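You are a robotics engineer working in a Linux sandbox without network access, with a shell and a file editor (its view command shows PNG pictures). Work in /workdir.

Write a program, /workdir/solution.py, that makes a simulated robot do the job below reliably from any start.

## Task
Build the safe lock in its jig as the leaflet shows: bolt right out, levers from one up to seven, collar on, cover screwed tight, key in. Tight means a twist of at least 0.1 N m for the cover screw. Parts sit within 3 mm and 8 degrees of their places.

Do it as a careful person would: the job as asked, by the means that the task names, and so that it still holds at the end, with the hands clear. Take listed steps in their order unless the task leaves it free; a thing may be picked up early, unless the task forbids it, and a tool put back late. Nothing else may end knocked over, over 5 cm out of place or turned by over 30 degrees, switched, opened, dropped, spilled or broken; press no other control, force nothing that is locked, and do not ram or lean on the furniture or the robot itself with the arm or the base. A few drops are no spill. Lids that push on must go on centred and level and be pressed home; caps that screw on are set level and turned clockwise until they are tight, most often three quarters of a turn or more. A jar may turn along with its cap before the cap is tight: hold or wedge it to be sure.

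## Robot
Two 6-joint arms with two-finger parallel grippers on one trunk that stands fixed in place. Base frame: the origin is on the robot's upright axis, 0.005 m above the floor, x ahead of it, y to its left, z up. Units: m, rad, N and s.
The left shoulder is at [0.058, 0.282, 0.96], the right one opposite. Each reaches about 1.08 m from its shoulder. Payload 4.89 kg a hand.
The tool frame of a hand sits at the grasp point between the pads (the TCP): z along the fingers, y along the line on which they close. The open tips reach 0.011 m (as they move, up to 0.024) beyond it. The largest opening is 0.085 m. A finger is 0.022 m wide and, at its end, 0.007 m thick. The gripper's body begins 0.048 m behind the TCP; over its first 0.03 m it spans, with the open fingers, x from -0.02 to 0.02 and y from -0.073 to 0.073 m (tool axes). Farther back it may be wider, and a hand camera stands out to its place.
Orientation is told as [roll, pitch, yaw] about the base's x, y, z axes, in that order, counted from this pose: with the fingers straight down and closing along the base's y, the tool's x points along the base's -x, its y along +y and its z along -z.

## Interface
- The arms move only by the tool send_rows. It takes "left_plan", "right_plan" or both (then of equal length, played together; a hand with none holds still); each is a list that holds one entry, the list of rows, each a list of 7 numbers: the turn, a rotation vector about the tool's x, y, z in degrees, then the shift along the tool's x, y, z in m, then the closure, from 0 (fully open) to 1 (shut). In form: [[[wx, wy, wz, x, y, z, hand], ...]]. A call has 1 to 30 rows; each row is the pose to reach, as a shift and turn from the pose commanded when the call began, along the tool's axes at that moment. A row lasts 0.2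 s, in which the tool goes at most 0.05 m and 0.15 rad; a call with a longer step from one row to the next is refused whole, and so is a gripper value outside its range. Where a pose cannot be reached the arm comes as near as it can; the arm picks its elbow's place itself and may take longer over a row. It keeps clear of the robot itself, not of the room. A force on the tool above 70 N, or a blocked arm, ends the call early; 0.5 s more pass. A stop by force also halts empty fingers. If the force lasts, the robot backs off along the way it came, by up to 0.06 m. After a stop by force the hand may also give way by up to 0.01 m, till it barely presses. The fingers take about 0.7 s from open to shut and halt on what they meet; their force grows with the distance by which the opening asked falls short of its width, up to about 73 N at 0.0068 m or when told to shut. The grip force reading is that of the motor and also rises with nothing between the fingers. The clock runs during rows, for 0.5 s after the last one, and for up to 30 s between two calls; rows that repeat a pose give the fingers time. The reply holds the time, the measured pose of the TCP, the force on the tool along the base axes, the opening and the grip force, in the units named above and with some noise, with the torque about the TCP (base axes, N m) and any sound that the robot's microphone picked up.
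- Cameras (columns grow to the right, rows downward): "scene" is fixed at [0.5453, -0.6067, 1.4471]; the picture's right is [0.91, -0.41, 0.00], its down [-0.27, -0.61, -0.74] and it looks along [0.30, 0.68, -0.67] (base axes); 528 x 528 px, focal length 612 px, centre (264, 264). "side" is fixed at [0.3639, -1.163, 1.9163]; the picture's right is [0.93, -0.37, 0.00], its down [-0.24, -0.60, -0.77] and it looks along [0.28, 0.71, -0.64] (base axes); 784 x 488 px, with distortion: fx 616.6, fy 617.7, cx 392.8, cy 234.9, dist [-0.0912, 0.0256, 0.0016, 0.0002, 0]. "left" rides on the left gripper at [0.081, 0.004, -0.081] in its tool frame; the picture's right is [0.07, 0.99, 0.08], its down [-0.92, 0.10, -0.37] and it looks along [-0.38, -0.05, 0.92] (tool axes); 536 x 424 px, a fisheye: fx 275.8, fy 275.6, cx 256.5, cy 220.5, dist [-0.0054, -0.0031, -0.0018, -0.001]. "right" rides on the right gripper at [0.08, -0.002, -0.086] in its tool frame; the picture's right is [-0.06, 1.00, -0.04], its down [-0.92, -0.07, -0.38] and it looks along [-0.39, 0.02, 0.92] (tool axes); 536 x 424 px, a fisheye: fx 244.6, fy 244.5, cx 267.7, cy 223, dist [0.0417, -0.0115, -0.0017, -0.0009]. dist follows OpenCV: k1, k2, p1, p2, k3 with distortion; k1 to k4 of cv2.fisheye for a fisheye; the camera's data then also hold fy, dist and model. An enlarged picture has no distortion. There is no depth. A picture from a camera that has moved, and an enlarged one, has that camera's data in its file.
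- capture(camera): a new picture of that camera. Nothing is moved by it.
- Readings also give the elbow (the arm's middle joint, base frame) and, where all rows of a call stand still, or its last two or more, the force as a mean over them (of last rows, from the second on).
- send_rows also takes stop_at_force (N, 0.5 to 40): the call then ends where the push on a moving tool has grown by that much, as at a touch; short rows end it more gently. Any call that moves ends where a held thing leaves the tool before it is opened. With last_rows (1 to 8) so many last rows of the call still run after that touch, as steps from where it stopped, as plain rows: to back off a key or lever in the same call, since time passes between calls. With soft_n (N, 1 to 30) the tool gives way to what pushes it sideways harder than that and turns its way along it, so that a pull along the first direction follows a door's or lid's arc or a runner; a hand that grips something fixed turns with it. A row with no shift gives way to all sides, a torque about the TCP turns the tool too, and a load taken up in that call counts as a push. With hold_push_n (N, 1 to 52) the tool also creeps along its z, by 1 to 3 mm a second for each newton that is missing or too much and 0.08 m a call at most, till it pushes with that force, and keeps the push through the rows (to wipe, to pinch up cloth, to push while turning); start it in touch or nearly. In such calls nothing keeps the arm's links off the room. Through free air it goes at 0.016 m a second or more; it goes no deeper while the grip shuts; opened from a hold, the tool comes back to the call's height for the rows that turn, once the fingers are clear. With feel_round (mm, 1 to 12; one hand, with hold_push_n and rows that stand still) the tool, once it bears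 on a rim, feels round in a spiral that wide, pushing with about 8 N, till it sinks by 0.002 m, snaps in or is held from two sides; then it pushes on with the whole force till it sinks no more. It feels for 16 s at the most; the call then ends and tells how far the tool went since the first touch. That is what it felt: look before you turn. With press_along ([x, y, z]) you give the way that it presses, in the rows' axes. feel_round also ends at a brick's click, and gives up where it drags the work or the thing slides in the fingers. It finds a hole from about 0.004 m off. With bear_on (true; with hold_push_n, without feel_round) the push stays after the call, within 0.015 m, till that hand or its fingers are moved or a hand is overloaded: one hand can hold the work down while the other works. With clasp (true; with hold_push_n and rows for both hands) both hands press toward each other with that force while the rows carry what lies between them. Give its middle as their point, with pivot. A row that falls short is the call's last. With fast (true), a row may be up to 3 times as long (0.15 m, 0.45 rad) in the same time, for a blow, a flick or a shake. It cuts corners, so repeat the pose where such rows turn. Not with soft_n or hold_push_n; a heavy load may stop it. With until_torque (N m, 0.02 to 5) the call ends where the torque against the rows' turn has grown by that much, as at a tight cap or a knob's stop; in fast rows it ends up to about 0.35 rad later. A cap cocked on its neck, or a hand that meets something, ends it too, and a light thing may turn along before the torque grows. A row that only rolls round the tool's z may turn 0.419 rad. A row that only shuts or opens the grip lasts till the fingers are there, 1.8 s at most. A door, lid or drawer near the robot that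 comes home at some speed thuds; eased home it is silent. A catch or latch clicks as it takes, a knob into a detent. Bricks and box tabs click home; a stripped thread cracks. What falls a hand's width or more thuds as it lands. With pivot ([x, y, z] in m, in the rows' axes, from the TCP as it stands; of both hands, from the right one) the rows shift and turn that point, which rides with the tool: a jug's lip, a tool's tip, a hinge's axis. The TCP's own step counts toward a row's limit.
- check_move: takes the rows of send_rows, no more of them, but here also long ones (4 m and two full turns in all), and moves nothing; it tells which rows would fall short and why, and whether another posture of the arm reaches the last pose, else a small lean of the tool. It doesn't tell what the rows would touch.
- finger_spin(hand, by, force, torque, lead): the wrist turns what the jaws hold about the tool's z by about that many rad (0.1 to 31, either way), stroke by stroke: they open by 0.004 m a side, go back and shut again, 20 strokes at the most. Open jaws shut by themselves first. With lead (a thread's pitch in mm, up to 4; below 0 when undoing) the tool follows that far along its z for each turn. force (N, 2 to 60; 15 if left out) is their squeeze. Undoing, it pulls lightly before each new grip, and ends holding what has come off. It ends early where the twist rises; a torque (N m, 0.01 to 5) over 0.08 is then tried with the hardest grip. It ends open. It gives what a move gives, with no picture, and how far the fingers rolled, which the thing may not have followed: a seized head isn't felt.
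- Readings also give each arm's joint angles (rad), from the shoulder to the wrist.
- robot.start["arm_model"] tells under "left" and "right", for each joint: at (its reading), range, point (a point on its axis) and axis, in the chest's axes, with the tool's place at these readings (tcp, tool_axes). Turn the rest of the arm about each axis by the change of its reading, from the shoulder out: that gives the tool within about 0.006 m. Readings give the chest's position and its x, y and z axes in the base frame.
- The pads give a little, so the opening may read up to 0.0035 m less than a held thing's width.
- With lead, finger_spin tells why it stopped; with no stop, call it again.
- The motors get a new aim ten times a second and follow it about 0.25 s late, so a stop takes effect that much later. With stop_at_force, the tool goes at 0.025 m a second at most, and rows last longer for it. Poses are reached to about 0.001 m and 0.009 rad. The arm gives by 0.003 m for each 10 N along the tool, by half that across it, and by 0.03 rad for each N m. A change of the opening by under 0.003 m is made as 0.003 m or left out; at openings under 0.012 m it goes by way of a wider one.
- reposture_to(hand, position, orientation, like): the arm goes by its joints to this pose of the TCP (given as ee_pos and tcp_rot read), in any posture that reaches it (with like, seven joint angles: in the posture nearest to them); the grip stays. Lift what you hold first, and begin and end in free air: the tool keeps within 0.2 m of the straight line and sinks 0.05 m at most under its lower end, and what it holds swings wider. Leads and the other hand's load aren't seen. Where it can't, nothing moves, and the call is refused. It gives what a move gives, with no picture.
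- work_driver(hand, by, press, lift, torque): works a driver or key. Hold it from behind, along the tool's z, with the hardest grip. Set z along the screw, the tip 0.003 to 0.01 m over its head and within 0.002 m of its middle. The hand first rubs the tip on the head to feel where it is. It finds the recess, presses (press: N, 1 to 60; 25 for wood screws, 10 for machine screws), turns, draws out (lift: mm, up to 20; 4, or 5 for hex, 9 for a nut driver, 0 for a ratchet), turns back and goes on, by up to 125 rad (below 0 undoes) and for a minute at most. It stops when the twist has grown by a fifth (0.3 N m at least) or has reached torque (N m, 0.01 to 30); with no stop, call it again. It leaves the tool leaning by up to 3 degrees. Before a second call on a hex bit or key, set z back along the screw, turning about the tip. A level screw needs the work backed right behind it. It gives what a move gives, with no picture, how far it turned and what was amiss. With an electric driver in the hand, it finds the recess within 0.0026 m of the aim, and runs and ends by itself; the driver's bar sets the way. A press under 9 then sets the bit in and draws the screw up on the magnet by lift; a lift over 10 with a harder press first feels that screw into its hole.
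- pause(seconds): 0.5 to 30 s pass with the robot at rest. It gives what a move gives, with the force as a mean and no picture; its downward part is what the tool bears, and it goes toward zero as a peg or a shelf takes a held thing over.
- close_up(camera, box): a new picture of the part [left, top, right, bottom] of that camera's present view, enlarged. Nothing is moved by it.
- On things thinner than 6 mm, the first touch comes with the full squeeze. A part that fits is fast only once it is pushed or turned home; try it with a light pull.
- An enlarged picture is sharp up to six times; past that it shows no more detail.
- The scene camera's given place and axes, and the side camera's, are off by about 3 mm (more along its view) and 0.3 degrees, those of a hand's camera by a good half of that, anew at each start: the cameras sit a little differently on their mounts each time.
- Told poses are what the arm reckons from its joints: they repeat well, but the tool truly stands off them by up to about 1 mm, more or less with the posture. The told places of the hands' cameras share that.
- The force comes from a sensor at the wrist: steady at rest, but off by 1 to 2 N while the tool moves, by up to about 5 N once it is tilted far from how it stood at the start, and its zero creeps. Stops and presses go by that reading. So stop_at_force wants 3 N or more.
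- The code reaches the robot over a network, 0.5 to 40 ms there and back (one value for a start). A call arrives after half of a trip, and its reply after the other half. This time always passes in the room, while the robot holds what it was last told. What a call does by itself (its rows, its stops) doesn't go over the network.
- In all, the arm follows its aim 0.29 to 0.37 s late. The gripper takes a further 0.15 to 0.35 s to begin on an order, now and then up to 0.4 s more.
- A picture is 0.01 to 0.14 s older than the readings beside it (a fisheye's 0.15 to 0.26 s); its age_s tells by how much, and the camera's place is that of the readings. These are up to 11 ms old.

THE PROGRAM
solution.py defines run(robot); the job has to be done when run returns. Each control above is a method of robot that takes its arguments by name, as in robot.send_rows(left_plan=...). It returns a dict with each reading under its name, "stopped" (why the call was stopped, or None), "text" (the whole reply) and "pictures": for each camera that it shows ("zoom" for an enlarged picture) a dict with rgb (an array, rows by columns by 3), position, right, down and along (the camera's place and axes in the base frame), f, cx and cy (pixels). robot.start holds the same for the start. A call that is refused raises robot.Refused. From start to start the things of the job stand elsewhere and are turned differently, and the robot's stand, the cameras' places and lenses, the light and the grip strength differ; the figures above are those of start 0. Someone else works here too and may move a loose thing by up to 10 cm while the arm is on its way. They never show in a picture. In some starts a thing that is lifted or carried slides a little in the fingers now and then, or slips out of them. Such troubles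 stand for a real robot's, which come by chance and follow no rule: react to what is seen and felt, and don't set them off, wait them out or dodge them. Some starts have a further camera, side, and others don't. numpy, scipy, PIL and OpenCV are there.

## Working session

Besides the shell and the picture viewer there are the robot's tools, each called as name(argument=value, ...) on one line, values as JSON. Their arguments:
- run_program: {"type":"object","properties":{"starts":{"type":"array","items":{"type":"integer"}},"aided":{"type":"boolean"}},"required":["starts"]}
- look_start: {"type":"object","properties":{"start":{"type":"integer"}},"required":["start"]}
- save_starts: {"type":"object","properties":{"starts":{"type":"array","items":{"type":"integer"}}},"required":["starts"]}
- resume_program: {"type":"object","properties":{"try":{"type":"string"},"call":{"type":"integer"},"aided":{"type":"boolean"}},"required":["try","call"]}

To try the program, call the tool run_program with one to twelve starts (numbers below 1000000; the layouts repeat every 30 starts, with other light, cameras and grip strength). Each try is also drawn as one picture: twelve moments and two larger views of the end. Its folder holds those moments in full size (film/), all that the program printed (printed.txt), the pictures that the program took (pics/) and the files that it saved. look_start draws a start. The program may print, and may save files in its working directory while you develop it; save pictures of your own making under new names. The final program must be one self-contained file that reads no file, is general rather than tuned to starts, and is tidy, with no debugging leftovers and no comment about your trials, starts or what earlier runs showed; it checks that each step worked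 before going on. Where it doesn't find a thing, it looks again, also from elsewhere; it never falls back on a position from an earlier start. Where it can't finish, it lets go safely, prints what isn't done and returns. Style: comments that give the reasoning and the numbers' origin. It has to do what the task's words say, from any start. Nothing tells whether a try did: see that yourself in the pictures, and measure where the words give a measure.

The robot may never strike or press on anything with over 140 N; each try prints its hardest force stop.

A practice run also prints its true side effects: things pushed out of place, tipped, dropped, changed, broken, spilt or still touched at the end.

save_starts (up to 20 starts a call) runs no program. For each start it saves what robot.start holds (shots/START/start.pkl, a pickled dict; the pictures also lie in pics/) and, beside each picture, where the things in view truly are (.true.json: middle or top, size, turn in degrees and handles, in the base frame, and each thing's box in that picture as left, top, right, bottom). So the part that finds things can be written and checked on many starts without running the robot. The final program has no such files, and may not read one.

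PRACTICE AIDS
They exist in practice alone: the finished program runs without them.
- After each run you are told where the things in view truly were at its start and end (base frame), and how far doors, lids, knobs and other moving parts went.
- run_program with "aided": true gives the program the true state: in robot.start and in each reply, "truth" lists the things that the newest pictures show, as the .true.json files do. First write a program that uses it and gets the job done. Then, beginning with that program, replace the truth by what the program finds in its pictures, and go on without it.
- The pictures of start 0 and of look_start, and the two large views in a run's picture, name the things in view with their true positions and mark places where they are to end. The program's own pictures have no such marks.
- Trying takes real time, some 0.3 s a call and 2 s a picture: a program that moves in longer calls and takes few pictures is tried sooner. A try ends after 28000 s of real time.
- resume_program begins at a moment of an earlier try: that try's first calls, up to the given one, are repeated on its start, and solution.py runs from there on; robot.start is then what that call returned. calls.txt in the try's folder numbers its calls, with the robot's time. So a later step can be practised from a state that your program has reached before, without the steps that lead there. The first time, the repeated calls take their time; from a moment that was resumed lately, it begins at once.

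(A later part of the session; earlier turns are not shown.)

```bash
cd /workdir && cat src/g_job.py
```

```text
# ---------------------------------------------------------------- things and grips

class Thing:
    """Something on the bench. For a part of the lock, in mm at scale 1:

    seat: its place in the case's frame; mouth: the height there at which it begins to go in;
    fits: the points of its own frame that have to meet their counterparts.
    """

    def __init__(self, name, shape, seat=(0, 0, 0), mouth=0.0, fits=((0, 0, 0),)):
        self.name = name
        self.kind = name.split()[0]
        self.shape = shape
        self.seat = shift(*np.multiply(seat, shape.unit))
        self.entry = (mouth - seat[2]) * shape.unit
        self.fits = np.multiply(fits, shape.unit)
        self.round = self.kind in ("collar", "screw")
        self.flat = self.kind in ("collar", "lever")
        self.proud = 5.5 * MM * (self.kind == "screw")  # a screw stands this high until it is turned
        self.belly = None
        self.pose = None  # where it was last seen
        self.known = False  # whether it is believed to be there still
        self.astray = False  # whether it may lie anyhow and anywhere, as after a fall
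        self.home = None  # where it was first taken from
        self.in_hand = None  # its pose in the tool frame while it is held
        self.width = None  # between the pads, while it is held
        self.seated = False
        self.tight = False

    def middle(self, pose=None):
        return apply(self.pose if pose is None else pose, self.shape.points.mean(axis=0))

    def heights(self, pose=None):
        return apply(self.pose if pose is None else pose, self.shape.points)[:, 2]

    def surround(self, margin):
        """Points that enclose it with a margin, to aim a close-up at."""
        points = apply(self.pose, self.shape.points[::5])
        return np.concatenate([points + margin * axis for axis in np.r_[np.eye(3), -np.eye(3)]])


class Grip:
    """A way to take a part: the tool's pose in the part's frame, and the width between the pads.

    The pads close on `point`, and their lowest corner lies at that point's height; from there the hand
    may probe down for the surface that the part lies on. With twist or offset it comes down a little
    askew or aside, and the closing fingers move the part. The z of `axes` is the part's way up as it lies.
    A pinch serves only to move the part.
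    """

    def __init__(self, point, yaw, width, gap, pitch=0.0, roll=0.0, twist=0.0, offset=0.0, cost=0.0,
                 probe=0.0, axes=np.eye(4), pinch=False):
        self.point, self.yaw, self.width, self.pitch, self.roll = point, yaw, width, pitch, roll
        self.twist, self.offset, self.probe, self.axes, self.pinch = twist, offset, probe, axes, pinch
        self.opening = round(np.clip(width + 2 * (gap + abs(offset) + 0.011 * abs(twist)), 0.0125, WIDEST), 3)
        self.cost = cost + 3 * abs(pitch) + 20 * abs(roll) + 12 * abs(twist) + 0.25 * abs(offset) / MM
        if probe and width > 0.02 and not pitch:  # square pads ride up over a thin edge; a corner bites
            self.cost += 2

    def tool(self):
        corner = 0.007 * abs(np.sin(self.pitch)) + 0.004 * (1 - np.cos(self.pitch)) + 0.02 * abs(np.sin(self.roll))
        return (shift(*self.point) @ self.axes @ tool_pose((0, 0, corner), self.yaw) @ turn(y=self.pitch)
                @ turn(x=self.roll) @ shift(z=-tip_depth(self.width)))

    @property
    def stretch(self):
        """How much farther the fingers reach out as they close."""
        return tip_depth(self.width) - tip_depth(self.opening)

    def approach(self, pose):
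        askew = shift(*self.point) @ turn(z=self.twist) @ shift(*-self.point)
        return pose @ askew @ self.tool @ shift(y=self.offset)


def grips_for(part):
    """The ways to take a part that leave room for the fingers when it is put in."""
    unit = part.shape.unit
    pitches = np.array([0, 8, -8, 16, -16, 24, -24, 30, -30]) * DEG  # leaning extends the arm's reach
    twists = np.array([0, 5, -5, 10, -10]) * DEG  # for yaws at which the last joint meets its stop
    if part.kind == "bolt":  # by the end of its head, which stays outside the case; the camera sees the slot
        return [Grip(np.array([96 * unit + 0.012, 0, 3 * MM]), 0.0, 26.9 * unit, gap * MM, pitch, 0, twist, cost=-gap / 4)
                for pitch in pitches for twist in twists for gap in (5, 2.5)]
    if part.kind == "cover":  # by the escutcheon, over the centre of mass
        return [Grip(np.array([0, 0, COVER * unit + 1.5 * MM]), yaw, 21 * unit, 5 * MM, pitch, 0, twist, cost=cost)
                for pitch in pitches for twist in twists for yaw, cost in ((90 * DEG, 0), (-90 * DEG, 4))]
    if part.kind == "key":  # by the faces of its bow; the camera sees the bit
        return [Grip(np.array([0, 0, 63.5 * unit]), yaw, 3.8 * unit, 6 * MM, pitch, 0, twist, cost=cost)
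                for pitch in pitches for twist in twists for yaw, cost in ((90 * DEG, 0), (-90 * DEG, 4))]
    if part.kind == "driver":  # from as far behind as the bench allows, with the camera on top to see the tip
        return [Grip(apply(turn(z=roll), (-depth * MM, 0, 69 * unit)), np.pi, 33.5 * unit, gap * MM, pitch,
                     cost=8 * (1 - pitch) + 6 * abs(roll) - (depth + gap) / 4, axes=turn(z=roll) @ turn(y=90 * DEG))
                for pitch, roll in itertools.product(np.array([60, 52, 44]) * DEG, np.arange(-18, 19, 3) * DEG)
                for depth in (11, 8) for gap in (5, 3)]
    attitudes = list(itertools.product(np.arange(0, 360, 15) * DEG, pitches))
    if part.kind == "screw":  # by the rim of its head
        return [Grip(np.array([0, 0, (SCREW - HEAD - 2) * unit]), yaw, 10.2 * unit, 3.5 * MM, pitch) for yaw, pitch in attitudes]
    if part.kind == "collar":  # by its rim; on a flat surface, leaning pads reach that only near their lower corner
        return [Grip(apply(turn(z=yaw), (-2 * shallow * np.sign(pitch), 0, low)) * unit, yaw, 15.4 * unit, 3.5 * MM, pitch,
                     cost=shallow, probe=shallow * MM) for yaw, pitch in attitudes for low, shallow in ((-2.5, 0), (1.2, 3))]
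    grips = []  # a lever: by its edges, across the belly or beside the pivot hole
    for x, cost in ((30, 0), (37, 0.3), (44, 0.8), (6, 0.8), (0, 1.3)):
        belly = part.belly if x > 20 else 0
        for (low, shallow), gap, offset, pitch, roll in itertools.product(
                ((-3, 0), (1.2, 4)), (3, 1.6), (0, 2, -2, 4, -4), pitches, np.array([0, 5, -5, 10, -10]) * DEG):
            point = np.array([x * unit, -belly / 2 * unit, low * MM - 0.02 * abs(roll) * (1 + bool(shallow))])
            grips.append(Grip(point, np.pi, (2 * LEVER_SIDE + belly) * unit, gap * MM, pitch, roll, 0, offset * MM,
                              cost + 1.5 * shallow + (3 - gap) / 2, shallow * MM))
    return grips


def pinches_for(part):
    """Further ways to lift a part as it lies. The other hand then takes it over, or it is laid down elsewhere."""
    unit = part.shape.unit
    up = part.pose[2, :3]
    x, y, z = np.eye(3)
    level = np.cross(up + 0.01 * x, z)  # across a round shank
    if part.kind == "lever":  # each site is a point, the line on which the pads close, and the width
        sites = [((0, 0, 1.2), y, 2 * LEVER_SIDE), ((61, 0, 1.2), y, 2 * LEVER_SIDE),
                 ((37, -part.belly / 2, 1.2), y, 2 * LEVER_SIDE + part.belly), ((24.9, 0, 1.2), x, 69.3)]
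        sites += [((along, 0, 1.2) + 7.5 * direction(up * (1, 1, 0)), z, LEVER) for along in (0, 25, 50)]
    else:
        sites = {"bolt": [((78, 0, 9.35), y, 26.9), ((78, 0, 9.35), z, 18.7), ((30, 0, 1.2), y, 27)],
                 "cover": [((0, -0.5, 1.2), y, 80.6)],
                 "collar": [((0, 0, 2.1), z, COLLAR)],
                 "screw": [((0, 0, 5 - 7 * norm(level)), level, 5.2)],
                 "driver": [((0, 0, 72) - 6 * up, level, 33.5)],
                 "key": [((0, 0, 40), level, 6.75), ((0, 0, 33), level, 6.75), ((0, -3.8, 11), y, 14.4)]}[part.kind]
    return [Grip(np.multiply(point, unit), yaw, width * unit, gap * MM, pitch * DEG, offset=offset * MM,
                 cost=9 - gap / 2, probe=4 * MM, axes=axes_of(line, up), pinch=True)
            for point, line, width in sites if abs(direction(line) @ up) < 0.8
            for yaw, pitch, gap, offset in itertools.product((0, np.pi), (0, 8, -8, 16, -16, 24, -24), (3, 1.6), (0, 3, -3))]


# ---------------------------------------------------------------- the job

WORK_SPOT = np.array([0.83, -0.03, 0.74])  # only where to look first: ahead, at the height of a workbench
SEEN = 0.5  # the least support of a fit that counts as having seen the thing


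class Bench:
    """What is known of the bench, and moving and looking around over it."""

    def __init__(self, robot):
        self.robot = robot
        self.left, self.right = Arm(robot, "left"), Arm(robot, "right")
        self.arm = None  # the arm at work; the other one waits aside
        self.scale = 1.0
        self.jig = Thing("jig", jig_shape(1.0))
        self.things = [self.jig]
        self.parts = []  # those of the lock, in the order in which they go in
        self.legend = {}
        self.overviews = []
        self.laid_out = []  # the (shape, pose) pairs of the loose things as they were first seen
        self.pile = None  # the levers that ride on the bolt while it is out of the case again

    @property
    def unit(self):
        return self.scale * MM

    @property
    def top(self):
        """The height of the bench."""
        return self.jig.pose[2, 3] + BENCH_Z * self.unit if self.jig.known else WORK_SPOT[2]

    def others(self, part=None):
        return [t for t in self.things if t.known and t is not part and t.in_hand is None]

    def hiders(self, part, pose=None):
        """Whatever may be in front of a part, drawn a little low so that what it lies on hides none of it."""
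        return [(t.shape, raised(t.pose, -1.5 * MM)) for t in self.things if t.known and t is not part
                and t.kind != "tray" and norm(t.middle() - part.middle(pose)) < 0.12]

    # -- moving

    def other(self, arm):
        return self.left if arm is self.right else self.right

    def use(self, arm):
        """Let this arm work, with the other one out of its way."""
        if arm is self.arm:
            return
        self.park(self.other(arm))
        self.arm = arm
        if arm.case is not None:
            self.jig.pose = arm.case
        elif self.jig.known:
            self.calibrate(measure_scale=False)

    def park(self, arm):
        self.travel(tool_pose((0.55, np.sign(arm.shoulder[1]) * 0.5, self.top + 0.25)), arm, rest=0)

    def travel(self, goal, arm=None, rest=2):
        """Up, across and down again, just over whatever stands near the way."""
        arm = arm or self.arm
        outline, radius = hand_shape(0.02).points, 0.09
        if arm.load:
            carried = apply(arm.load.in_hand, arm.load.shape.points)
            outline, radius = np.r_[outline, carried], max(radius, norm(carried[:, :2], axis=1).max() + 0.025)
        level = self.top + (POST_TOP - BENCH_Z) * self.unit
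        way = np.linspace(place_of(arm.aim), place_of(goal), 40)
        for thing in self.things:
            if thing.kind == "key" and thing.pose is None:  # by far the tallest thing
                level = self.top + 0.11
        for thing in self.others():
            if norm((way - thing.middle())[:, :2], axis=1).min() < radius + 0.02:
                level = max(level, thing.heights().max() + 0.012 * (thing.kind == "key"))

        def lack(pose):
            return max(0, level + 0.012 - apply(pose, outline)[:, 2].min())

        ends = [raised(pose, lack(pose)) for pose in (arm.aim, goal)]
        dip = max(lack(pose) for pose in arm.line(*ends))
        distance, angle = apart(arm.aim, goal)
        ends = [raised(pose, dip) for pose in ends if distance > 0.012 or angle > 0.15]
        stopped = arm.move(*ends, goal, step=0.03 if arm.load else 0.045, rest=rest)
        if stopped and "left the tool" in stopped:  # something had clung to the open fingers
            self.travel(goal, arm, rest)
        elif stopped:
            raise Trouble("the arm met something on its way")

    def in_range(self, arm, pose, spare=0.008):
        """True if the arm reaches a pose, and the hand stays in front of the leaflet, 0.16 m behind the case."""
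        ends = [place_of(pose), place_of(pose @ arm.mount)]
        return arm.reaches(pose, spare) and not (self.jig.known and apply(inv(self.jig.pose), ends)[:, 1].max() > 0.13)

    def reachable(self, pose):
        """The pose, drawn toward the shoulder as far as the arm needs."""
        toward = direction((self.arm.shoulder - place_of(pose)) * (1, 1, 0))
        poses = (shift(*distance * toward) @ pose for distance in np.arange(0, 0.4, 0.005))
        return next((nearer for nearer in poses if self.in_range(self.arm, nearer, 0.012)), pose)

    def overlook(self, spot, half, yaw=0.0, slant=0.2, enlarge=True):
        """A picture of a square of the bench, looking toward yaw, from where the fingers hide none of it."""
        arm, height = self.arm, max(1.8 * half, 0.2)
        camera = apply(shift(*spot[:2], self.top) @ turn(z=yaw), (-slant * height, 0, height))
        toward = direction((arm.shoulder - camera) * (1, 1, 0))
        for k in range(12):  # out of reach: stand back and lean
            pose = tool_pose(camera + 0.008 * k * toward, yaw, 2 * DEG * k * np.array([-toward[1], toward[0]]))
            pose = pose @ shift(*-place_of(arm.mount))
            if self.in_range(arm, pose, 0.012):
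                break
        self.travel(self.reachable(pose), rest=0)
        arm.grip(WIDEST)
        corners = np.c_[spot[:2] + circle(0, 0, 2.2 * half), np.full(32, self.top)]
        return arm.look(corners if enlarge else None)

    # -- the jig, and with it the cameras' mounts, the kit's scale and the bench's height

    def find_jig(self):
        ahead, around = np.arange(-111, -68, 3) * DEG, np.arange(0, 360, 3) * DEG
        for step, yaws in (((0, 0), ahead), ((-0.05, -0.15), ahead), ((0, 0.15), around), ((-0.15, 0), around)):
            spot = WORK_SPOT[:2] + step
            view = self.overlook(spot - (0.05, 0), 0.18, enlarge=False)
            # In one picture a larger jig looks like a nearer one, so heights stand in for sizes.
            found = [search(self.jig.shape, shift(z=WORK_SPOT[2] + dz), view, spot, 0.24, yaws, 1, 1.6 * MM)[0]
                     for dz in np.arange(0.012, 0.07, 0.007)]
            guesses = [pose for _, pose in sorted(found, key=lambda f: -f[0])[:3]]
            pose, support = best_fit(self.jig.shape, guesses, view, spread_of(5, 8, 0.2, 3), reach=4 * MM)
            if support > SEEN:
                self.jig.pose, self.jig.known = pose, True
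                return view
        raise Trouble("the jig was not found")

    def size_up_jig(self, first_view):
        """A second picture from much nearer tells size from distance."""
        eye = place_of(first_view.pose)
        view = self.overlook(self.jig.middle(), 0.125)
        fits = []
        for scale in np.arange(0.93, 1.08, 0.01):
            guess = shift(*(scale - 1) * (place_of(self.jig.pose) - eye)) @ self.jig.pose
            pose, support = refine(jig_shape(scale), guess, view, spread_of(3, 4, 0.3, 1), 4 * MM)
            fits.append((support - 20 * apart(pose, guess)[0], scale, pose))
        _, self.scale, self.jig.pose = max(fits, key=lambda fit: fit[0])
        self.jig.shape = jig_shape(self.scale)

    def calibrate(self, measure_scale):
        """Find how the camera truly sits on this hand: the jig must look the same from all sides,
        and lie at the height at which the fingertips feel it."""
        arm, jig = self.arm, self.jig
        views, seen = [], []

        def look_from(pose):
            self.travel(self.reachable(pose))
            view = arm.look(jig.surround(0.004))
            guesses = [shift(*step) @ jig.pose for step in 3 * MM * np.r_[[(0, 0, 0)], np.eye(3), -np.eye(3)]]
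            found, support = best_fit(jig.shape, guesses, view, spread_of(3, 3, 0.4, 0.5), 0.8,
                                      reach=4 * MM, hiders=self.hiders(jig))
            if support > SEEN:
                views.append(view)
                seen.append(found)

        arm.opening = WIDEST
        side = np.sign(arm.shoulder[1])
        for place, yaw in (((0.0, 0.03 * side, 0.19), 0), ((-0.02, 0.02 * side, 0.085), 90 * side),
                           ((-0.02, 0, 0.085), -90 * side), ((-0.02, 0.05 * side, 0.06), 0)):
            look_from(tool_pose(place_of(jig.pose) + place, yaw * DEG))
        if len(views) < 3:
            raise Trouble("the jig could not be seen clearly")

        arm.opening = 0.013
        spot = apply(jig.pose, np.array([-60 * side, -68, PLATE_Z]) * self.unit)
        touch = self.reachable(raised(tool_pose(spot, yaw_of(jig.pose) + 90 * DEG), tip_depth(arm.opening)))
        self.travel(raised(touch, 0.009))
        if not arm.touch_down(raised(touch, -0.01)):
            raise Trouble("the jig was not felt where it was seen")
        rim = arm.pose[2, 3] - tip_depth(arm.width) - PLATE_Z * self.unit
        arm.move(raised(arm.aim, 0.05))

        # Unknowns: the mount's error (6), the case's x, y and yaw, and the scale's error.
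        level = shift(*jig.pose[:2, 3], rim) @ turn(z=yaw_of(jig.pose))
        spread = np.array([2 * MM] * 3 + [0.004] * 3 + [0.01, 0.01, 0.05, 0.02 if measure_scale else 1e-5])
        corners = np.c_[oblong(-60, 60, -70, 40), np.zeros(4)] * self.unit

        def case_of(x):
            return level @ shift(x[6], x[7]) @ turn(z=x[8])

        def misfit(unknowns):
            x = unknowns * spread
            misses = [apply(view.told @ nudge(x), (1 + x[9]) * apply(inv(view.pose) @ found, corners))
                      - apply(case_of(x), (1 + x[9]) * corners) for view, found in zip(views, seen)]
            return np.r_[np.ravel(misses) / (0.4 * MM), unknowns]

        x = least_squares(misfit, np.zeros(10), loss="soft_l1").x * spread
        arm.mount_error, arm.case = nudge(x), case_of(x)
        self.legend[arm] = [Mark(views[-1], seen[-1] @ shift(*np.array([*dot, PLATE_Z]) * self.unit), 8.6 * self.unit)
                            for dot in DOTS]
        if measure_scale:
            self.scale *= 1 + x[9]
            jig.shape = jig_shape(self.scale)
        jig.pose = arm.case
```

```bash
cd /workdir && cat src/h_finder.py src/k_screws.py src/m_run.py
```

```text
# ---------------------------------------------------------------- finding the parts

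# The ways in which a part can come to rest, as rotation vectors in degrees.
LIES = {"lever": ((0, 0), (180, 0)), "cover": ((0, 0), (180, 0)), "bolt": ((0, 0), (90, 0), (-90, 0), (180, 0)),
        "collar": ((0, 0), (90, 0)), "screw": ((78, 0), (180, 0), (0, 0)), "key": ((0, 90), (0, -90)),
        "driver": ((0, -83),), "block": ((0, 0),)}
SIDES = np.array([0, 120, -120]) * DEG  # the ways in which the camera faces to see a place from all round


def leanings(thing, tilt):
    """Rotation vectors (degrees) that tilt a thing toward every side, about 16 degrees apart."""
    count = 1 if thing.round or thing.kind == "driver" else round(22 * np.sin(tilt * DEG))
    return [(tilt * np.sin(side), -tilt * np.cos(side)) for side in np.arange(count) * 2 * np.pi / count]


def ranked(scored):
    return sorted(scored, key=first_of, reverse=True)


class Finder(Bench):
    """Finding the lock's parts."""

    def survey(self):
        self.use(self.right)
        self.size_up_jig(self.find_jig())
        self.calibrate(measure_scale=True)
        self.list_parts()
        # The kit is laid out on both sides of the jig.
        self.find([self.block, self.cover, self.bolt], apply(self.jig.pose, (0.25, -0.07, 0)), 0.18)
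        self.find([self.key], self.block.middle(), 0.1)
        self.find(self.screws, self.block.middle(), 0.06)
        self.find([*self.levers, self.collar], apply(self.jig.pose, (-0.24, -0.03, 0)), 0.145)
        self.tray.pose = shift(*self.collar.pose[:2, 3], self.top) @ turn(z=yaw_of(self.jig.pose))
        self.tray.known = True
        self.laid_out = [(part.shape, part.pose) for part in self.parts]
        for arm, x in ((self.left, -0.32), (self.right, 0), (self.right, 0.32)):
            self.use(arm)
            spot = apply(self.jig.pose, (x, -0.06, BENCH_Z * self.unit))
            self.overviews.append(Overview(arm, spot, self.overlook(spot, Overview.HALF)))

    def list_parts(self):
        scale = self.scale
        self.tray, self.block = Thing("tray", tray_shape()), Thing("block", block_shape(scale))
        self.bolt = Thing("bolt", bolt_shape(scale), (*POST, FLOOR_Z), POST_TOP, ((0, 0, 0), (93, 0, 0)))
        stack = FLOOR_Z + TAIL + LEVER * np.arange(8)
        self.levers = [Thing(f"lever {k + 1}", lever_shape(scale), (*POST, stack[k]), POST_TOP, ((0, 0, 0), (30, 0, 0)))
                       for k in range(7)]
        self.collar = Thing("collar", collar_shape(scale), (*POST, stack[7]), POST_TOP)
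        self.cover = Thing("cover", cover_shape(scale), (0, 0, 0), POST_TOP, ((*POST, 0), (*DOWEL, 0)))
        self.screws = [Thing(f"screw {k + 1}", screw_shape(scale), (*hole, COVER + HEAD - SCREW), COVER)
                       for k, hole in enumerate(SCREW_HOLES)]
        self.key = Thing("key", key_shape(scale), (*KEYHOLE, FLOOR_Z), ESCUTCHEON, ((0, 0, 0), (0, -11, 0)))
        self.parts = [self.bolt, *self.levers, self.collar, self.cover, *self.screws, self.key]
        self.driver = Thing("driver", driver_shape(scale))
        self.things += [self.tray, self.block, self.driver, *self.parts]

    def find_lost(self, part):
        """Look for a part where the bench has changed for no known reason, and where the part was last."""
        accounted = self.laid_out + [(t.shape, t.pose) for t in self.others(part) if t.home is not None]
        accounted += [(t.shape, t.home) for t in self.things if t.home is not None]
        blots = []
        for overview in sorted(self.overviews, key=lambda overview: overview.arm is not self.arm):
            self.use(overview.arm)
            overview.compare(self.overlook(overview.spot, Overview.HALF))
            blots += overview.blots(accounted)
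        dbg('NOTE blots', [(int(a), np.round(apply(inv(self.jig.pose), p)[:2] / MM)) for a, p in ranked(blots)[:6]])
        spot, *others = [place for _, place in ranked(blots)[:3]] + [part.middle()]
        part.astray = True
        self.find([part], spot, part.shape.radius + 0.05, others[::-1])

    def find(self, things, spot, half, other_spots=()):
        """Look for things around a spot, then from other sides, then all over the bench."""
        looks = [(spot, half, 0), *((place, 0.1, 0) for place in other_spots), (spot + (0.03, 0.03, 0), max(half, 0.14), 0)]
        looks += [(place, 0.1, yaw) for place in (spot, *other_spots) for yaw in SIDES[1:]]
        looks += [(spot + (x, y, 0), 0.1, 0) for x, y in oblong(-0.08, 0.08, -0.08, 0.08)]
        bench = [apply(self.jig.pose, (x, y, 0)) for x in np.arange(-0.45, 0.5, 0.18) for y in (-0.18, 0.02)]
        looks += [(place, 0.12, 0) for place in sorted(bench, key=lambda place: norm(place - spot))]
        for count, (spot, half, yaw) in enumerate(looks):
            side = apply(inv(self.jig.pose), spot)[0]
            if abs(side) > 0.12:
                self.use(self.right if side > 0 else self.left)
            view = self.overlook(spot, half, yaw)
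            for thing in things:
                if not thing.known:
                    thing.astray |= count > 1 and thing is not self.block
                    (self.spot_astray if thing.astray else self.spot)(thing, view, spot, 1.15 * half)
            if all(thing.known for thing in things):
                return
        raise Trouble("not found: " + ", ".join(thing.name for thing in things if not thing.known))

    def likely_poses(self, thing, lie, height, view, spot, half):
        """Scored guesses for a thing that is turned by `lie` (a rotation vector, degrees) and rests at a height (mm)."""
        key = thing.kind, lie, height
        if key not in view.memo:
            lying = turn(*np.multiply(lie, DEG))
            lying = raised(lying, self.top + height * self.unit - thing.heights(lying).min())
            coarse = 1 if lie in LIES[thing.kind] else 1.6
            cell = coarse * {"lever": 0.8, "key": 0.8, "collar": 0.6, "screw": 0.5}.get(thing.kind, 1.3) * MM
            yaws = np.arange(0, 360, coarse * (10 if thing.round else 3)) * DEG
            if thing is self.block:  # screwed down in line with the jig
                yaws = yaw_of(self.jig.pose) + np.arange(-12, 13) * DEG
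            elif thing.round and not any(lie):
                yaws = [0.0]
            count = 12 if coarse == 1 and (thing.kind == "lever" or thing.round) else 3
            view.memo[key] = search(thing.shape, lying, view, spot, half, yaws, count, cell)
        return [(score, pose) for score, pose in view.memo[key]
                if score > (0.1 if thing.astray else 0.2) and self.is_vacant(thing, pose)]

    def socket_poses(self, thing):
        """The poses in which the key or a screw may stand in the block."""
        foot, yaws = {"key": (6.3, (0, 180, 90, 270)), "screw": (19.2, (0,))}.get(thing.kind, (0, ()))
        poses = [self.block.pose @ shift(*np.array([end * x, y, foot]) * self.unit) @ turn(z=yaw * DEG)
                 for end in (1, -1) for x, y in SOCKETS for yaw in yaws]
        return [pose for pose in poses if self.is_vacant(thing, pose)]

    def is_vacant(self, thing, pose):
        """False if a like thing or the key is there. Levers may lie on each other; their marks tell them apart."""
        return (thing.kind == "lever" and thing.astray) or not any(
            t.kind in (thing.kind, "key") and norm((t.middle() - thing.middle(pose))[:2]) < 0.012 for t in self.others())

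    def spot(self, thing, view, spot, half):
        """Look for a thing as it is laid out: take the best guess that is clearly seen and is the right lever."""
        guesses = self.socket_poses(thing)
        if not guesses:
            height = RAIL if thing.kind in ("lever", "collar") else 0
            guesses = [pose for _, pose in self.likely_poses(thing, LIES[thing.kind][0], height, view, spot, half)]
        spread = spread_of(3, 0.7, {"lever": 6, "key": 2, "driver": 3}.get(thing.kind, 0.3), 4)
        best = SEEN
        for guess in guesses:
            pose, support = refine(thing.shape, guess, view, spread, hiders=self.hiders(thing, guess))
            if support > best and self.bears_its_mark(thing, view, pose):
                thing.pose, best = pose, support + 0.06  # a later guess has to be clearly better
        if best > SEEN:
            self.take_note(thing, view)

    def guesses_for(self, thing, leaning, count, view, spot, half):
        """The likeliest poses of a thing that lies on one of its faces, or that leans, at any height.

        Each tilt gets its share of them, because a flat thing seen edge on fits any straight line.
        """
        groups, heights = [[lie] for lie in LIES[thing.kind]], (0, 10, 20, 30, 42)
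        if leaning:
            groups, heights = [leanings(thing, tilt) for tilt in range(18, 170, 16)], (4, 17, 30)
        found = [[guess for lie in lies for height in heights
                  for guess in self.likely_poses(thing, lie, height, view, spot, half)] for lies in groups]
        return [pose for guesses in found for _, pose in ranked(guesses)[:count // len(found)]]

    def spot_astray(self, thing, view, spot, half):
        """Look for a thing that may lie anyhow: first on one of its faces, then leaning in any way."""
        view.explain(self.scene(thing))
        guesses = [*self.socket_poses(thing), raised(self.jig.pose @ thing.seat, thing.proud)]
        if thing.pose is not None:
            guesses.append(thing.pose)
        for leaning in (False, True):
            guesses += self.guesses_for(thing, leaning, 50, view, spot, half)
            if self.follow_up(thing, view, ranked(self.judge(thing, guess, view) for guess in guesses)):
                return
            guesses = []

    def scene(self, thing):
        return [(t.shape, t.pose) for t in self.others(thing)]

    def room_around(self, thing, pose):
        """How far a thing would be from touching anything known (below 0: how deep in it)."""
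        points = apply(pose, thing.shape.points[::3])
        return min(points[:, 2].min() - self.top,
                   *(shape.distance(apply(inv(place), points)).min() for shape, place in self.scene(thing)))

    def credit(self, thing, pose):
        """1, or down to 0.7 for a pose at which the bench still looks as it did before the thing got away."""
        if thing.home is None or norm(thing.middle(pose) - thing.middle(thing.home)) < thing.shape.radius:
            return 1.0
        shares = [overview.share_changed(apply(pose, thing.shape.points[::3])) for overview in self.overviews]
        return min(1.0, 0.7 + max((share for share in shares if share is not None), default=0))

    def judge(self, thing, guess, *views):
        """Fit a guess to pictures. Returns the evidence for it (0 if it cannot be) and its pose."""
        hiders, pose = self.hiders(thing, guess), guess
        for reach in (4 * MM, 2 * MM):
            pose, _ = refine(thing.shape, pose, views[0], spread_of(3, 6, 12, 5), reach, hiders, more_views=views[1:])
        # One picture tells the height only to some millimetres.
        if (self.room_around(thing, pose) < -(3 if views[1:] else 6) * MM or not self.is_vacant(thing, pose)
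                or not any(self.bears_its_mark(thing, view, pose) for view in views)):
            return 0.0, pose
        flush = thing.kind == "lever" and np.all(np.less(apart(pose, self.jig.pose @ thing.seat), (3 * MM, 0.1)))
        evidence = sorted(view.evidence_for(thing.shape, pose, hiders, flush) for view in views)
        return np.mean(evidence[-2:]) * self.credit(thing, pose), pose  # it may be hidden from one side

    def follow_up(self, thing, view, fits):
        """Look at the best fits of one picture from other sides: that tells their height, and whether they are real."""
        # Chance matches in clutter reach almost SEEN. The key gets less, as its bright shank mirrors the bench.
        enough = (0.9 if thing is self.key else 1.1) * SEEN
        leads = [pose for evidence, pose in fits if evidence > 0.78 * enough]
        dbg('leads', ['%.2f' % f[0] for f in fits[:5]])
        sides = [yaw for yaw in SIDES if turn(z=yaw)[:3, 0] @ view.pose[:3, 1] < 0.5]
        half = thing.shape.radius + 0.03
        for _ in range(2):
            if not leads:
                break
            place = thing.middle(leads[0])
            sight = direction(place - place_of(view.pose))
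            near = [pose for pose in leads if norm(np.cross(thing.middle(pose) - place, sight)) < 0.03]
            leads = [pose for pose in leads if not any(pose is other for other in near)]
            views = [self.overlook(place, half, yaw, slant=0.3) for yaw in sides]
            for other in views:
                other.explain(self.scene(thing))
            guesses = [shift(*depth * MM * sight) @ lead for lead in near[:6] for depth in (0, 7, -7, 14, -14)]
            guesses += [pose for other in views for pose in self.guesses_for(thing, False, 8, other, place, 0.025)]
            evidence, pose = ranked(self.judge(thing, guess, *views, view) for guess in guesses)[0]
            dbg('astray', thing.name, len(leads), len(near), 'sup %.2f' % evidence, pstr(pose), 'credit %.2f room %.1f' % (self.credit(thing, pose), self.room_around(thing, pose) / MM))
            if evidence > enough:
                thing.pose = pose
                self.take_note(thing, views[-1])
                return True
        return False

    def take_note(self, thing, view):
        thing.known = True
        if thing.kind == "lever" and thing.belly is None:
            thing.belly = measure_belly(view, thing.pose, self.scale)
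            thing.shape = lever_shape(self.scale, thing.belly)

    def bears_its_mark(self, thing, view, pose):
        """A lever's number and colour must be more like its own in the jig's legend than like any other.

        The right number differs by up to about 0.15, a blank by about 1. Its back has the colour but no number.
        """
        if thing.kind != "lever":
            return True
        facing = pose[:3, 2] @ direction(place_of(view.pose) - place_of(pose))
        mark = Mark(view, pose @ shift(14.6 * self.unit, 0, LEVER * self.unit * (facing > 0)), 12 * self.unit)
        legend = self.legend[self.arm]
        own = legend[self.levers.index(thing)]
        if facing < -0.25:
            return mark.contrast < 0.25 * own.contrast and mark.tint_mismatch(own) < 0.5
        return facing > 0.25 and mark.mismatch(own) < 0.45 and min(legend, key=mark.mismatch) is own


# ---------------------------------------------------------------- the cover screws

PITCH = 1.0 * MM
TIGHT = 0.2  # N m. 0.1 is asked for; the wrist's sensor has a noise of 0.025, and drifts with the posture


class Builder(Fitter):
    """Screwing the cover down with the driver.

    Taken off the bench, the driver points about 30 degrees off the fingers. So the hand leans toward the
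    robot, which also extends its reach, and works by swinging about the upright driver.
    """

    def read_twist(self):
        """The torque against turning the driver clockwise."""
        arm = self.arm
        return (arm.torque + np.cross(place_of(arm.pose) - place_of(arm.pose @ self.driver.in_hand), arm.force))[2]

    def wring(self, spot):
        """Turn a screw on in small steps until it is hard to turn. Returns the twist last read."""
        arm, twist = self.arm, 0.0
        for _ in range(8):
            rows = arm.arc(arm.aim, spot, 0.09, 0.7 * MM * (arm.force[2] < 8))
            if twist > 2 * TIGHT or not arm.reaches(rows[-1]) or arm.follow(rows, rest=3):
                break
            twist = self.read_twist()
            dbg('stroke wring %.2f' % twist, arm.force, 'w %.1f' % (arm.width / MM), 'yaw %.0f' % (arm.unwound_yaw(arm.pose) / DEG))
        arm.follow(arm.arc(arm.aim, spot, -0.05))  # under load the tip sticks in the recess
        dbg('stroke eased', arm.torque[2])
        return twist

    def stroke(self, screw, driver):
        """Set the driver on a screw, turn, and swing back. It creeps in the pads, so it is measured each time."""
        arm = self.arm
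        hover, angle = self.plan_stroke(arm, driver.in_hand, screw)
        if angle and apart(arm.aim, hover)[0] > 0.01:
            self.travel(hover)
            screw.pose = raised(self.look_at_case() @ screw.seat, screw.proud)
        seen = self.look_at_load(driver, doubtful=True)
        hover, angle = self.plan_stroke(arm, driver.in_hand, screw)
        spot = place_of(screw.pose)
        held = apply(driver.in_hand, (0, 0, 76 * self.unit)) - (0, 0, 13 * MM)  # from the middle of the pads
        if not (seen and angle and norm(held) < 8 * MM):
            dbg('NOTE retake', held / MM, angle)
            self.lay_back(driver)  # to take it anew
            return
        if apart(arm.aim, hover)[1] > 0.15:
            self.travel(hover)
        arm.align(hover, [place_of(driver.in_hand)], 0.6 * MM)
        arm.touch_down(raised(hover, -0.017))
        dbg('stroke in', (place_of(arm.pose @ driver.in_hand) - spot) / MM, arm.force, '%.0f' % (angle / DEG), 'held', held / MM)
        # 2 mm more make the push 6 N, and let the tip drop as it finds the recess.
        rows = arm.arc(raised(arm.aim, -2 * MM), spot, angle, PITCH * angle / (2 * np.pi))
        twist = self.wring(spot) if arm.follow(rows, until_torque=1.6 * TIGHT) else 0.0
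        dbg('stroke end', (place_of(arm.pose @ driver.in_hand) - spot) / MM, arm.force, 'T%.2f' % arm.torque[2], 'yaw %.0f' % (arm.unwound_yaw(arm.pose) / DEG))
        # The tip sits 3 mm deep in the head. So if it is below the top of a head that is home, the head is within 3 mm.
        is_down = (arm.pose @ driver.in_hand)[2, 3] < spot[2] + SCREW * self.unit - screw.proud
        arm.move(raised(arm.aim, (hover - arm.aim)[2, 3]), step=0.004, rest=3 if twist else 1)
        if twist:
            free = self.read_twist()
            screw.tight = is_down and twist - free > TIGHT
            dbg('stroke free %.2f' % free, arm.force, _tr(self))
        if not screw.tight:
            arm.follow(arm.arc(arm.aim, spot, arm.unwound_yaw(arm.aim) - arm.unwound_yaw(hover)))

    def tighten(self, screw):
        if not self.persist(self.driver, functools.partial(self.stroke, screw), lambda: screw.tight, 70):
            raise Trouble(f"{screw.name} would not come tight")

    # -- the whole job

    def build(self):
        self.survey()
        for part in (self.bolt, *self.levers, self.collar):
            self.fit(part)
        self.shoot_bolt()
        for part in (self.cover, *self.screws):
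            self.fit(part)
        self.find([self.driver], apply(self.jig.pose, (0.35, 0, 0)), 0.14)
        for screw in self.screws:
            self.tighten(screw)
        self.fit(self.driver)
        self.fit(self.key)

    def withdraw(self):
        """Lay down whatever is still held, and take both hands clear."""
        for arm in sorted((self.left, self.right), key=lambda arm: arm is not self.arm):
            self.arm = arm
            with contextlib.suppress(Trouble, Slipped, self.robot.Refused):
                if arm.load:
                    (self.lay_back if arm.load is self.driver else self.set_down)(arm.load)
            with contextlib.suppress(Trouble, self.robot.Refused):
                if arm.load:
                    self.let_go(arm)
                self.park(arm)

    def undone(self):
        if not self.parts:
            return ["the lock is not begun"]
        return ([f"{part.name} is not in place" for part in self.parts if not part.seated]
                + [f"{screw.name} is not tight" for screw in self.screws if not screw.tight]
                + ["the screwdriver is not back"] * (self.driver.home is not None and not self.driver.seated))


def run(robot):
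    job = Builder(robot)
    try:
        job.build()
    except (Trouble, robot.Refused) as trouble:
        print(f"Stopped: {trouble}.")
    job.withdraw()
    print("Not done: " + "; ".join(job.undone()) + "." if job.undone() else "The lock is built.")
```

```bash
cd /workdir && sed -n 1,290p src/i_fitter.py
```

```text
# ---------------------------------------------------------------- taking the parts and putting them in

SQUEEZE = 4 * MM  # asked under a part's width: about 35 N
LET_GO = 3.2 * MM  # asked over a part's width: the least change of the opening that the gripper makes
TIP_GAP = 0.8 * MM  # kept between the fingertips and what lies under them
DETOUR = 15  # the cost of laying a part down and taking it anew; a millimetre of lacking room costs 3


def bottom_of(tool, opening):
    """The height of the hand's lowest point."""
    return apply(tool, hand_shape(round(opening, 3)).points)[:, 2].min()


def room_between(hand_a, hand_b, b_in_a):
    """The room between two hands (m). Their rear parts are less well known, and count as larger."""
    return min((a.distance(apply(pose, b.points)) - 0.2 * np.maximum(0, -0.02 - b.points[:, 2])).min()
               for a, b, pose in ((hand_a, hand_b, b_in_a), (hand_b, hand_a, inv(b_in_a))))


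class Planner(Finder):
    """Choosing grips."""

    def crowding(self, tool, opening, part, things):
        """The cost of the hand having less than 1.5 mm of room, summed over the bench and the things."""
        hand = hand_shape(round(opening, 3))
        points = apply(tool, hand.points)
        rooms = [points[:, 2].min() - self.top]
        for thing in things:
            if thing is not part and (thing is self.tray or norm(thing.middle() - place_of(tool)) < 0.2):
                rooms.append(min(thing.shape.distance(apply(inv(thing.pose), points)).min(),
                                 hand.distance(apply(inv(tool) @ thing.pose, thing.shape.points[::4])).min()))
        return sum(3 * max(0, 1.5 - room / MM) + 20 * np.clip(-room / MM - 0.3, 0, 1) for room in rooms)

    def crowding_at(self, part, grip):
        """The crowding of the open fingers and, where a part has fallen, also that of the closed ones."""
        tool = grip.approach(part.pose)
        stages = [(tool @ shift(z=grip.stretch), grip.opening)] + [(tool, grip.width)] * part.astray
        return max(self.crowding(*stage, part, self.others(part)) for stage in stages)

    def is_in_case(self, part):
        x, y, _ = apply(inv(self.jig.pose), part.middle()) / self.unit
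        return abs(x) < 60 and abs(y) < 40 and part.heights().min() < self.jig.pose[2, 3] - 3 * MM

    def stop_height(self, part, seat, in_hand, width):
        """How far over its seat a part is when the fingertips are as low as they may go."""
        floor = seat[2, 3] + (part.entry if part.kind == "screw" else 0)
        return floor + TIP_GAP - bottom_of(seat @ inv(in_hand), width)

    def best_seat(self, arm, part, in_hand, width, spare=0.01):
        """The cost of putting in a part held like this, and its seat in the case's frame (None: out of reach)."""
        options = []
        for yaw in np.arange(0, 360, 15) * DEG if part.round else [0]:
            seat = part.seat @ turn(z=yaw)
            tool = self.jig.pose @ seat @ inv(in_hand)
            if arm.reaches(tool, spare) and arm.reaches(raised(tool, part.entry + 0.02), spare):
                options.append((0.2 * abs(arm.posture(tool)[1]) * part.round, seat, tool))
        best = np.inf, None
        for cost, seat, tool in sorted(options, key=first_of):
            if cost >= best[0]:
                break
            height = max(0, self.stop_height(part, self.jig.pose @ seat, in_hand, width))
            cost += self.crowding(raised(tool, height), width + LET_GO, part, [self.jig])
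            best = min(best, (cost, seat), key=first_of)
        return best

    def plan_return(self, arm, in_hand):
        """The cost of laying the driver back, held like this, and the tool's pose for it (None: out of reach).

        It may end a little turned, and may be let go with the handle raised or not quite on its flat side.
        """
        driver = self.driver
        home = driver.pose if driver.home is None else driver.home
        middle = shift(*driver.middle(home))
        ways = itertools.product((0, 0.22, -0.22), (0, -0.15, -0.3), np.arange(0, 360, 6) * DEG)
        best = np.inf, None
        for cost, yaw, dip, roll in sorted((8 * abs(a) + 12 * abs(b) + 5 * abs(np.sin(c)), a, b, c) for a, b, c in ways):
            tool = middle @ turn(z=yaw) @ inv(middle) @ home @ turn(y=dip) @ turn(z=roll) @ inv(in_hand)
            if cost < best[0] and tool[2, 2] < -0.5 and arm.reaches(tool) and arm.reaches(raised(tool, 0.06)):
                best = min(best, (cost + self.crowding(tool, 0.037, driver, self.others(driver)), tool), key=first_of)
        return best

    def plan_stroke(self, arm, in_hand, screw):
        """The tool's pose with the driver's tip 4 mm over a screw, and how far it can swing (0: out of reach).

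        A stroke is 10 degrees over a half or a quarter turn, so that the cross finds the recess again at its start.
        """
        spot = apply(screw.pose, (0, 0, SCREW * self.unit + 4 * MM))
        ahead = spot - arm.shoulder
        held = turn(z=np.arctan2(ahead[1], ahead[0]) - yaw_of(inv(in_hand) @ DOWN)) @ inv(in_hand)
        for yaw, angle in np.array([(95, 190), (65, 100), (50, 100)]) * DEG:
            hover = shift(*spot) @ turn(z=yaw) @ held
            if all(arm.reaches(pose, 0.005) for pose in arm.arc(hover, spot, angle)):
                return hover, angle
        return None, 0.0

    def takeovers(self, arm, part):
        """The grips with which an arm could take a part from the other hand and put it in, the best first."""
        grips = [grip for grip in grips_for(part) if not (grip.roll or grip.twist or grip.offset or grip.probe)]
        options = [(grip.cost + min(DETOUR, self.best_seat(arm, part, inv(grip.tool), grip.width)[0]), grip)
                   for grip in grips]
        return sorted(options, key=first_of)

    def plan_handover(self, giver, held, width, takeovers):
        """The cost, the other hand's grip and the part's pose for passing on a part (held: the tool in its frame).

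        The hands meet in a V, each from its own side, low over the bench in front of the jig. The V stays
        under 156 degrees, as a hand that points straight sideways puts two of its wrist's axes in line.
        """
        hand = hand_shape(round(width + 8 * MM, 3))
        spot = shift(apply(self.jig.pose, (0, -0.16, 0))[0], 0, self.top + 0.13)
        for cost, grip in takeovers:
            a, b = held[:3, 2], grip.tool[:3, 2]
            if np.cos(156 * DEG) < a @ b < np.cos(80 * DEG):
                pose = spot @ inv(shift(*grip.point) @ axes_of((b - a) * giver.shoulder[1], -a - b))
                if (giver.reaches(pose @ held, 0.04) and self.other(giver).reaches(pose @ grip.tool, 0.04)
                        and room_between(hand, hand_shape(grip.opening), inv(held) @ grip.tool) > 1.2 * MM):
                    return cost, grip, pose
        return np.inf, None, None

    def choose_grip(self, part, tried):
        """The arm and the grip that have reach and room both where the part lies and where it goes."""
        if part.kind == "collar" and part.pose[2, 2] < 0:  # its two faces are alike
            part.pose = part.pose @ shift(z=COLLAR * self.unit) @ turn(x=np.pi)
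        if part.kind == "driver":  # any side of it will do as the upper one
            axis = part.pose[:3, 2]
            part.pose = shift(*place_of(part.pose)) @ axes_of(np.cross(axis, (0, 0, 1)), axis)
        nearer = self.right if apply(inv(self.jig.pose), part.middle())[0] > 0 else self.left
        grips = grips_for(part) + (pinches_for(part) if part.astray else [])
        if self.is_in_case(part):  # there the fingers would jam it, if they had to move it
            grips = [grip for grip in grips if not (grip.offset or grip.twist)]
        across = 8 if part.kind == "driver" else 2  # the cost of reaching over to the other arm's side
        options = [(grip.cost + across * (arm is not nearer) + (arm is not self.arm), arm, grip)
                   for arm in (self.left, self.right) for grip in grips]
        takeovers = functools.cache(self.takeovers)
        best = np.inf, None, None
        for cost, arm, grip in sorted(options, key=first_of):
            if cost >= best[0]:
                break
            tool = grip.approach(part.pose)
            if tool[2, 2] > -0.55 or not (self.in_range(arm, tool) and arm.reaches(raised(tool, 0.06))):
                continue
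            for distance, angle in (apart(other, tool) for other in tried):
                cost += 3 * (distance < 1.5 * MM and angle < 0.05) + 2 * (distance < 8 * MM and angle < 0.6)
            cost += self.crowding_at(part, grip)
            if cost >= best[0]:
                continue
            if part.kind == "driver":
                unfit = grip.pinch or not all(self.plan_stroke(arm, inv(grip.tool), screw)[1] for screw in self.screws)
                cost += DETOUR * unfit + min(2 * DETOUR, self.plan_return(arm, inv(grip.tool))[0])
            elif grip.pinch:
                onward = self.plan_handover(arm, grip.tool, grip.width, takeovers(self.other(arm), part))[0]
                cost += min(DETOUR + 5, onward)
            else:
                cost += min(DETOUR, self.best_seat(arm, part, inv(grip.tool), grip.width)[0])
            if cost < best[0]:
                best = cost, arm, grip
        if best[1] is None:
            raise Trouble(f"the {part.name} is out of reach")
        dbg('grip', part.name, best[1].side, 'cost %.1f' % best[0], {k: np.round(v * (1e3 if k == 'point' else 1), 3) for k, v in vars(best[2]).items() if k not in ('tool', 'axes') and np.any(v)})
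        return best[1:]


class Fitter(Planner):
    """Taking the parts and putting them into the case."""

    def persist(self, part, step, is_done, tries):
        """Repeat a step with a part in hand, finding and taking the part anew whenever it gets away."""
        tried = []
        for _ in range(tries):
            if is_done():
                break
            try:
                if part.in_hand is not None:
                    step(part)
                elif part.known:
                    self.pick(part, tried)
                else:
                    self.find_lost(part)
                    part.seated = self.lies_in(part, self.jig.pose @ part.seat)
            except Slipped:
                dbg('NOTE slipped', part.name)
                self.arm.load.known = False
                self.unload(self.arm)
        return is_done()

    def fit(self, part):
        if not self.persist(part, self.lay_back if part is self.driver else self.put_in, lambda: part.seated, 30):
            raise Trouble(f"the {part.name} would not go in its place")

    # -- taking

    def look_closely(self, part):
        """Measure a part anew from just above it: it may have been moved meanwhile. True if it is there."""
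        view = self.arm.look(part.surround(0.012))
        if part.astray and view.misses(part.shape, part.pose):
            return True  # it has just been seen from three sides
        tilt = {"lever": 3, "key": 1.5}.get(part.kind, 0.3)
        pose, support = best_fit(part.shape, [part.pose], view, spread_of(2, 0.3, tilt, 3), hiders=self.hiders(part))
        part.known = support > SEEN and (part.astray or self.bears_its_mark(part, view, pose))
        if part.known:
            part.pose = pose
        return part.known

    def pick(self, part, tried):
        """Try once to take a part. A hand holds it afterwards only by a grip that it can work with."""
        arm, grip = self.choose_grip(part, tried)
        self.use(arm)
        planned = grip.approach(part.pose)
        if part.astray and part.flat:
            misses = sum(apart(tool, planned)[0] < 0.05 for tool in tried)
            if self.crowding_at(part, grip) + 2.5 * misses > (4.5 if self.is_in_case(part) else DETOUR):
                tried.clear()
                self.make_room(part)
                return
        up = (part.pose @ grip.axes)[:3, 2]
        lift = ((apply(part.pose, part.shape.points) @ up).max()
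                - (apply(planned, hand_shape(grip.opening).points) @ up).min() + 0.008)
        arm.opening = grip.opening
        self.travel(shift(*lift * up) @ raised(planned, 0.012))
        tried.append(planned)
        if not self.look_closely(part) or np.any(np.greater(apart(planned, grip.approach(part.pose)), (3 * MM, 0.08))):
            return
        tool = grip.approach(part.pose)
        part.astray |= len(tried) > 2  # from now on any grip will do
        arm.move(shift(*lift * up) @ tool, step=0.01)
        if grip.probe:
            # As the fingers stretch, the arm gives by about a millimetre under a few newtons; it rises by the rest.
            if arm.touch_down(shift(*-grip.probe * up) @ tool) and grip.stretch > MM:
                arm.move(shift(*(grip.stretch - MM) * up) @ arm.aim)
        elif arm.feel(tool, step=2.5 * MM):
            dbg('touched at', (arm.pose - tool)[2, 3] / MM, arm.force)
            arm.move(raised(arm.aim, 0.7 * MM))
        if place_of(arm.pose - tool) @ up > 4.2 * MM - grip.probe / 2 or not self.close_on(arm, part, grip):
            dbg('NOTE no hold', (arm.pose - tool)[2, 3] / MM)
            arm.move(shift(*lift * up) @ tool, step=0.01)
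            return
        low = arm.aim
        arm.move(raised(low, 0.026), step=0.008)
        if not self.look_at_load(part):
            arm.touch_down(low)
            self.let_go(arm)
            part.known = False
            return
        if grip.pinch and part.kind == "driver":
            self.lay_back(part)
        elif grip.pinch and not self.hand_over(part):
            self.set_down(part)

    def make_room(self, part):
        """Get a flat part out of a tight corner. If that is in the case, the case is emptied first."""
        if not self.is_in_case(part):
            room = min(0, self.room_around(part, part.pose)) - MM
            steps = [step for length in (0.012, 0.022, 0.032) for step in circle(0, 0, 2 * length)[::2]
                     if all(self.room_around(part, shift(*share * step) @ part.pose) > room for share in (0.3, 0.6, 1))]
            halo = np.array([point for point in part.surround(0.018) if point[2] > part.middle()[2]])
            self.drag(part, min(steps, default=(0, 0), key=lambda step: sum(
                np.sum(shape.distance(apply(inv(place) @ shift(*step), halo)) < 0) for shape, place in self.scene(part))))
        elif self.bolt.seated:
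            self.take_pile_out()
        else:  # lengthwise from between the post and the bosses, then across to the middle
            x, y = (6 * MM, 0) - apply(inv(self.jig.pose), part.middle())[:2]
            self.drag(part, x * self.jig.pose[:2, 0], self.jig.pose[:2, :2] @ (x, y))
        part.known = False

    def drag(self, part, *steps):
        """Slide a flat part along with the shut fingertips on its face: rubber holds it better than what it lies on."""
        arm, face = self.arm, part.middle() + (0, 0, 2 * MM)
        presses = [Grip(face + aside, yaw, 0.0, 0.0, pitch * DEG, cost=norm(aside) / MM / 3)
                   for aside in [np.zeros(3), *np.c_[circle(0, 0, 0.012)[::4], np.zeros(8)]]
                   for yaw in yaw_of(self.jig.pose) + np.arange(0, 360, 90) * DEG for pitch in (0, 15, -15, 30, -30)]
        options = [(press.cost + self.crowding(press.tool, 0, part, self.others(part)), press.tool) for press in presses
                   if all(arm.reaches(way @ press.tool) for way in (shift(), shift(z=0.05), shift(*steps[-1])))]
        if not options:
            raise Trouble(f"the {part.name} is out of reach")
        tool = min(options, key=first_of)[1]
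        arm.opening = 0.0
        self.travel(raised(tool, 0.035), rest=0)
        arm.touch_down(raised(tool, -0.015))
        dbg('NOTE drag', '%.1f' % min(options, key=first_of)[0], (arm.pose - tool)[2, 3] / MM, np.array(steps) / MM)
        if arm.pose[2, 3] < tool[2, 3] + 0.008:
            pressed = raised(arm.aim, -1.5 * MM)
            arm.move(pressed, *(shift(*step) @ pressed for step in steps), step=2 * MM, hold_push_n=7.0, stop_at_force=20.0)
            part.pose = shift(*steps[-1]) @ part.pose
        arm.move(raised(arm.aim, 0.04), step=0.008)

    def take_out(self, part):
        """Lay a part on the bench, unless it turns out to be in its seat."""
        def is_done():
```

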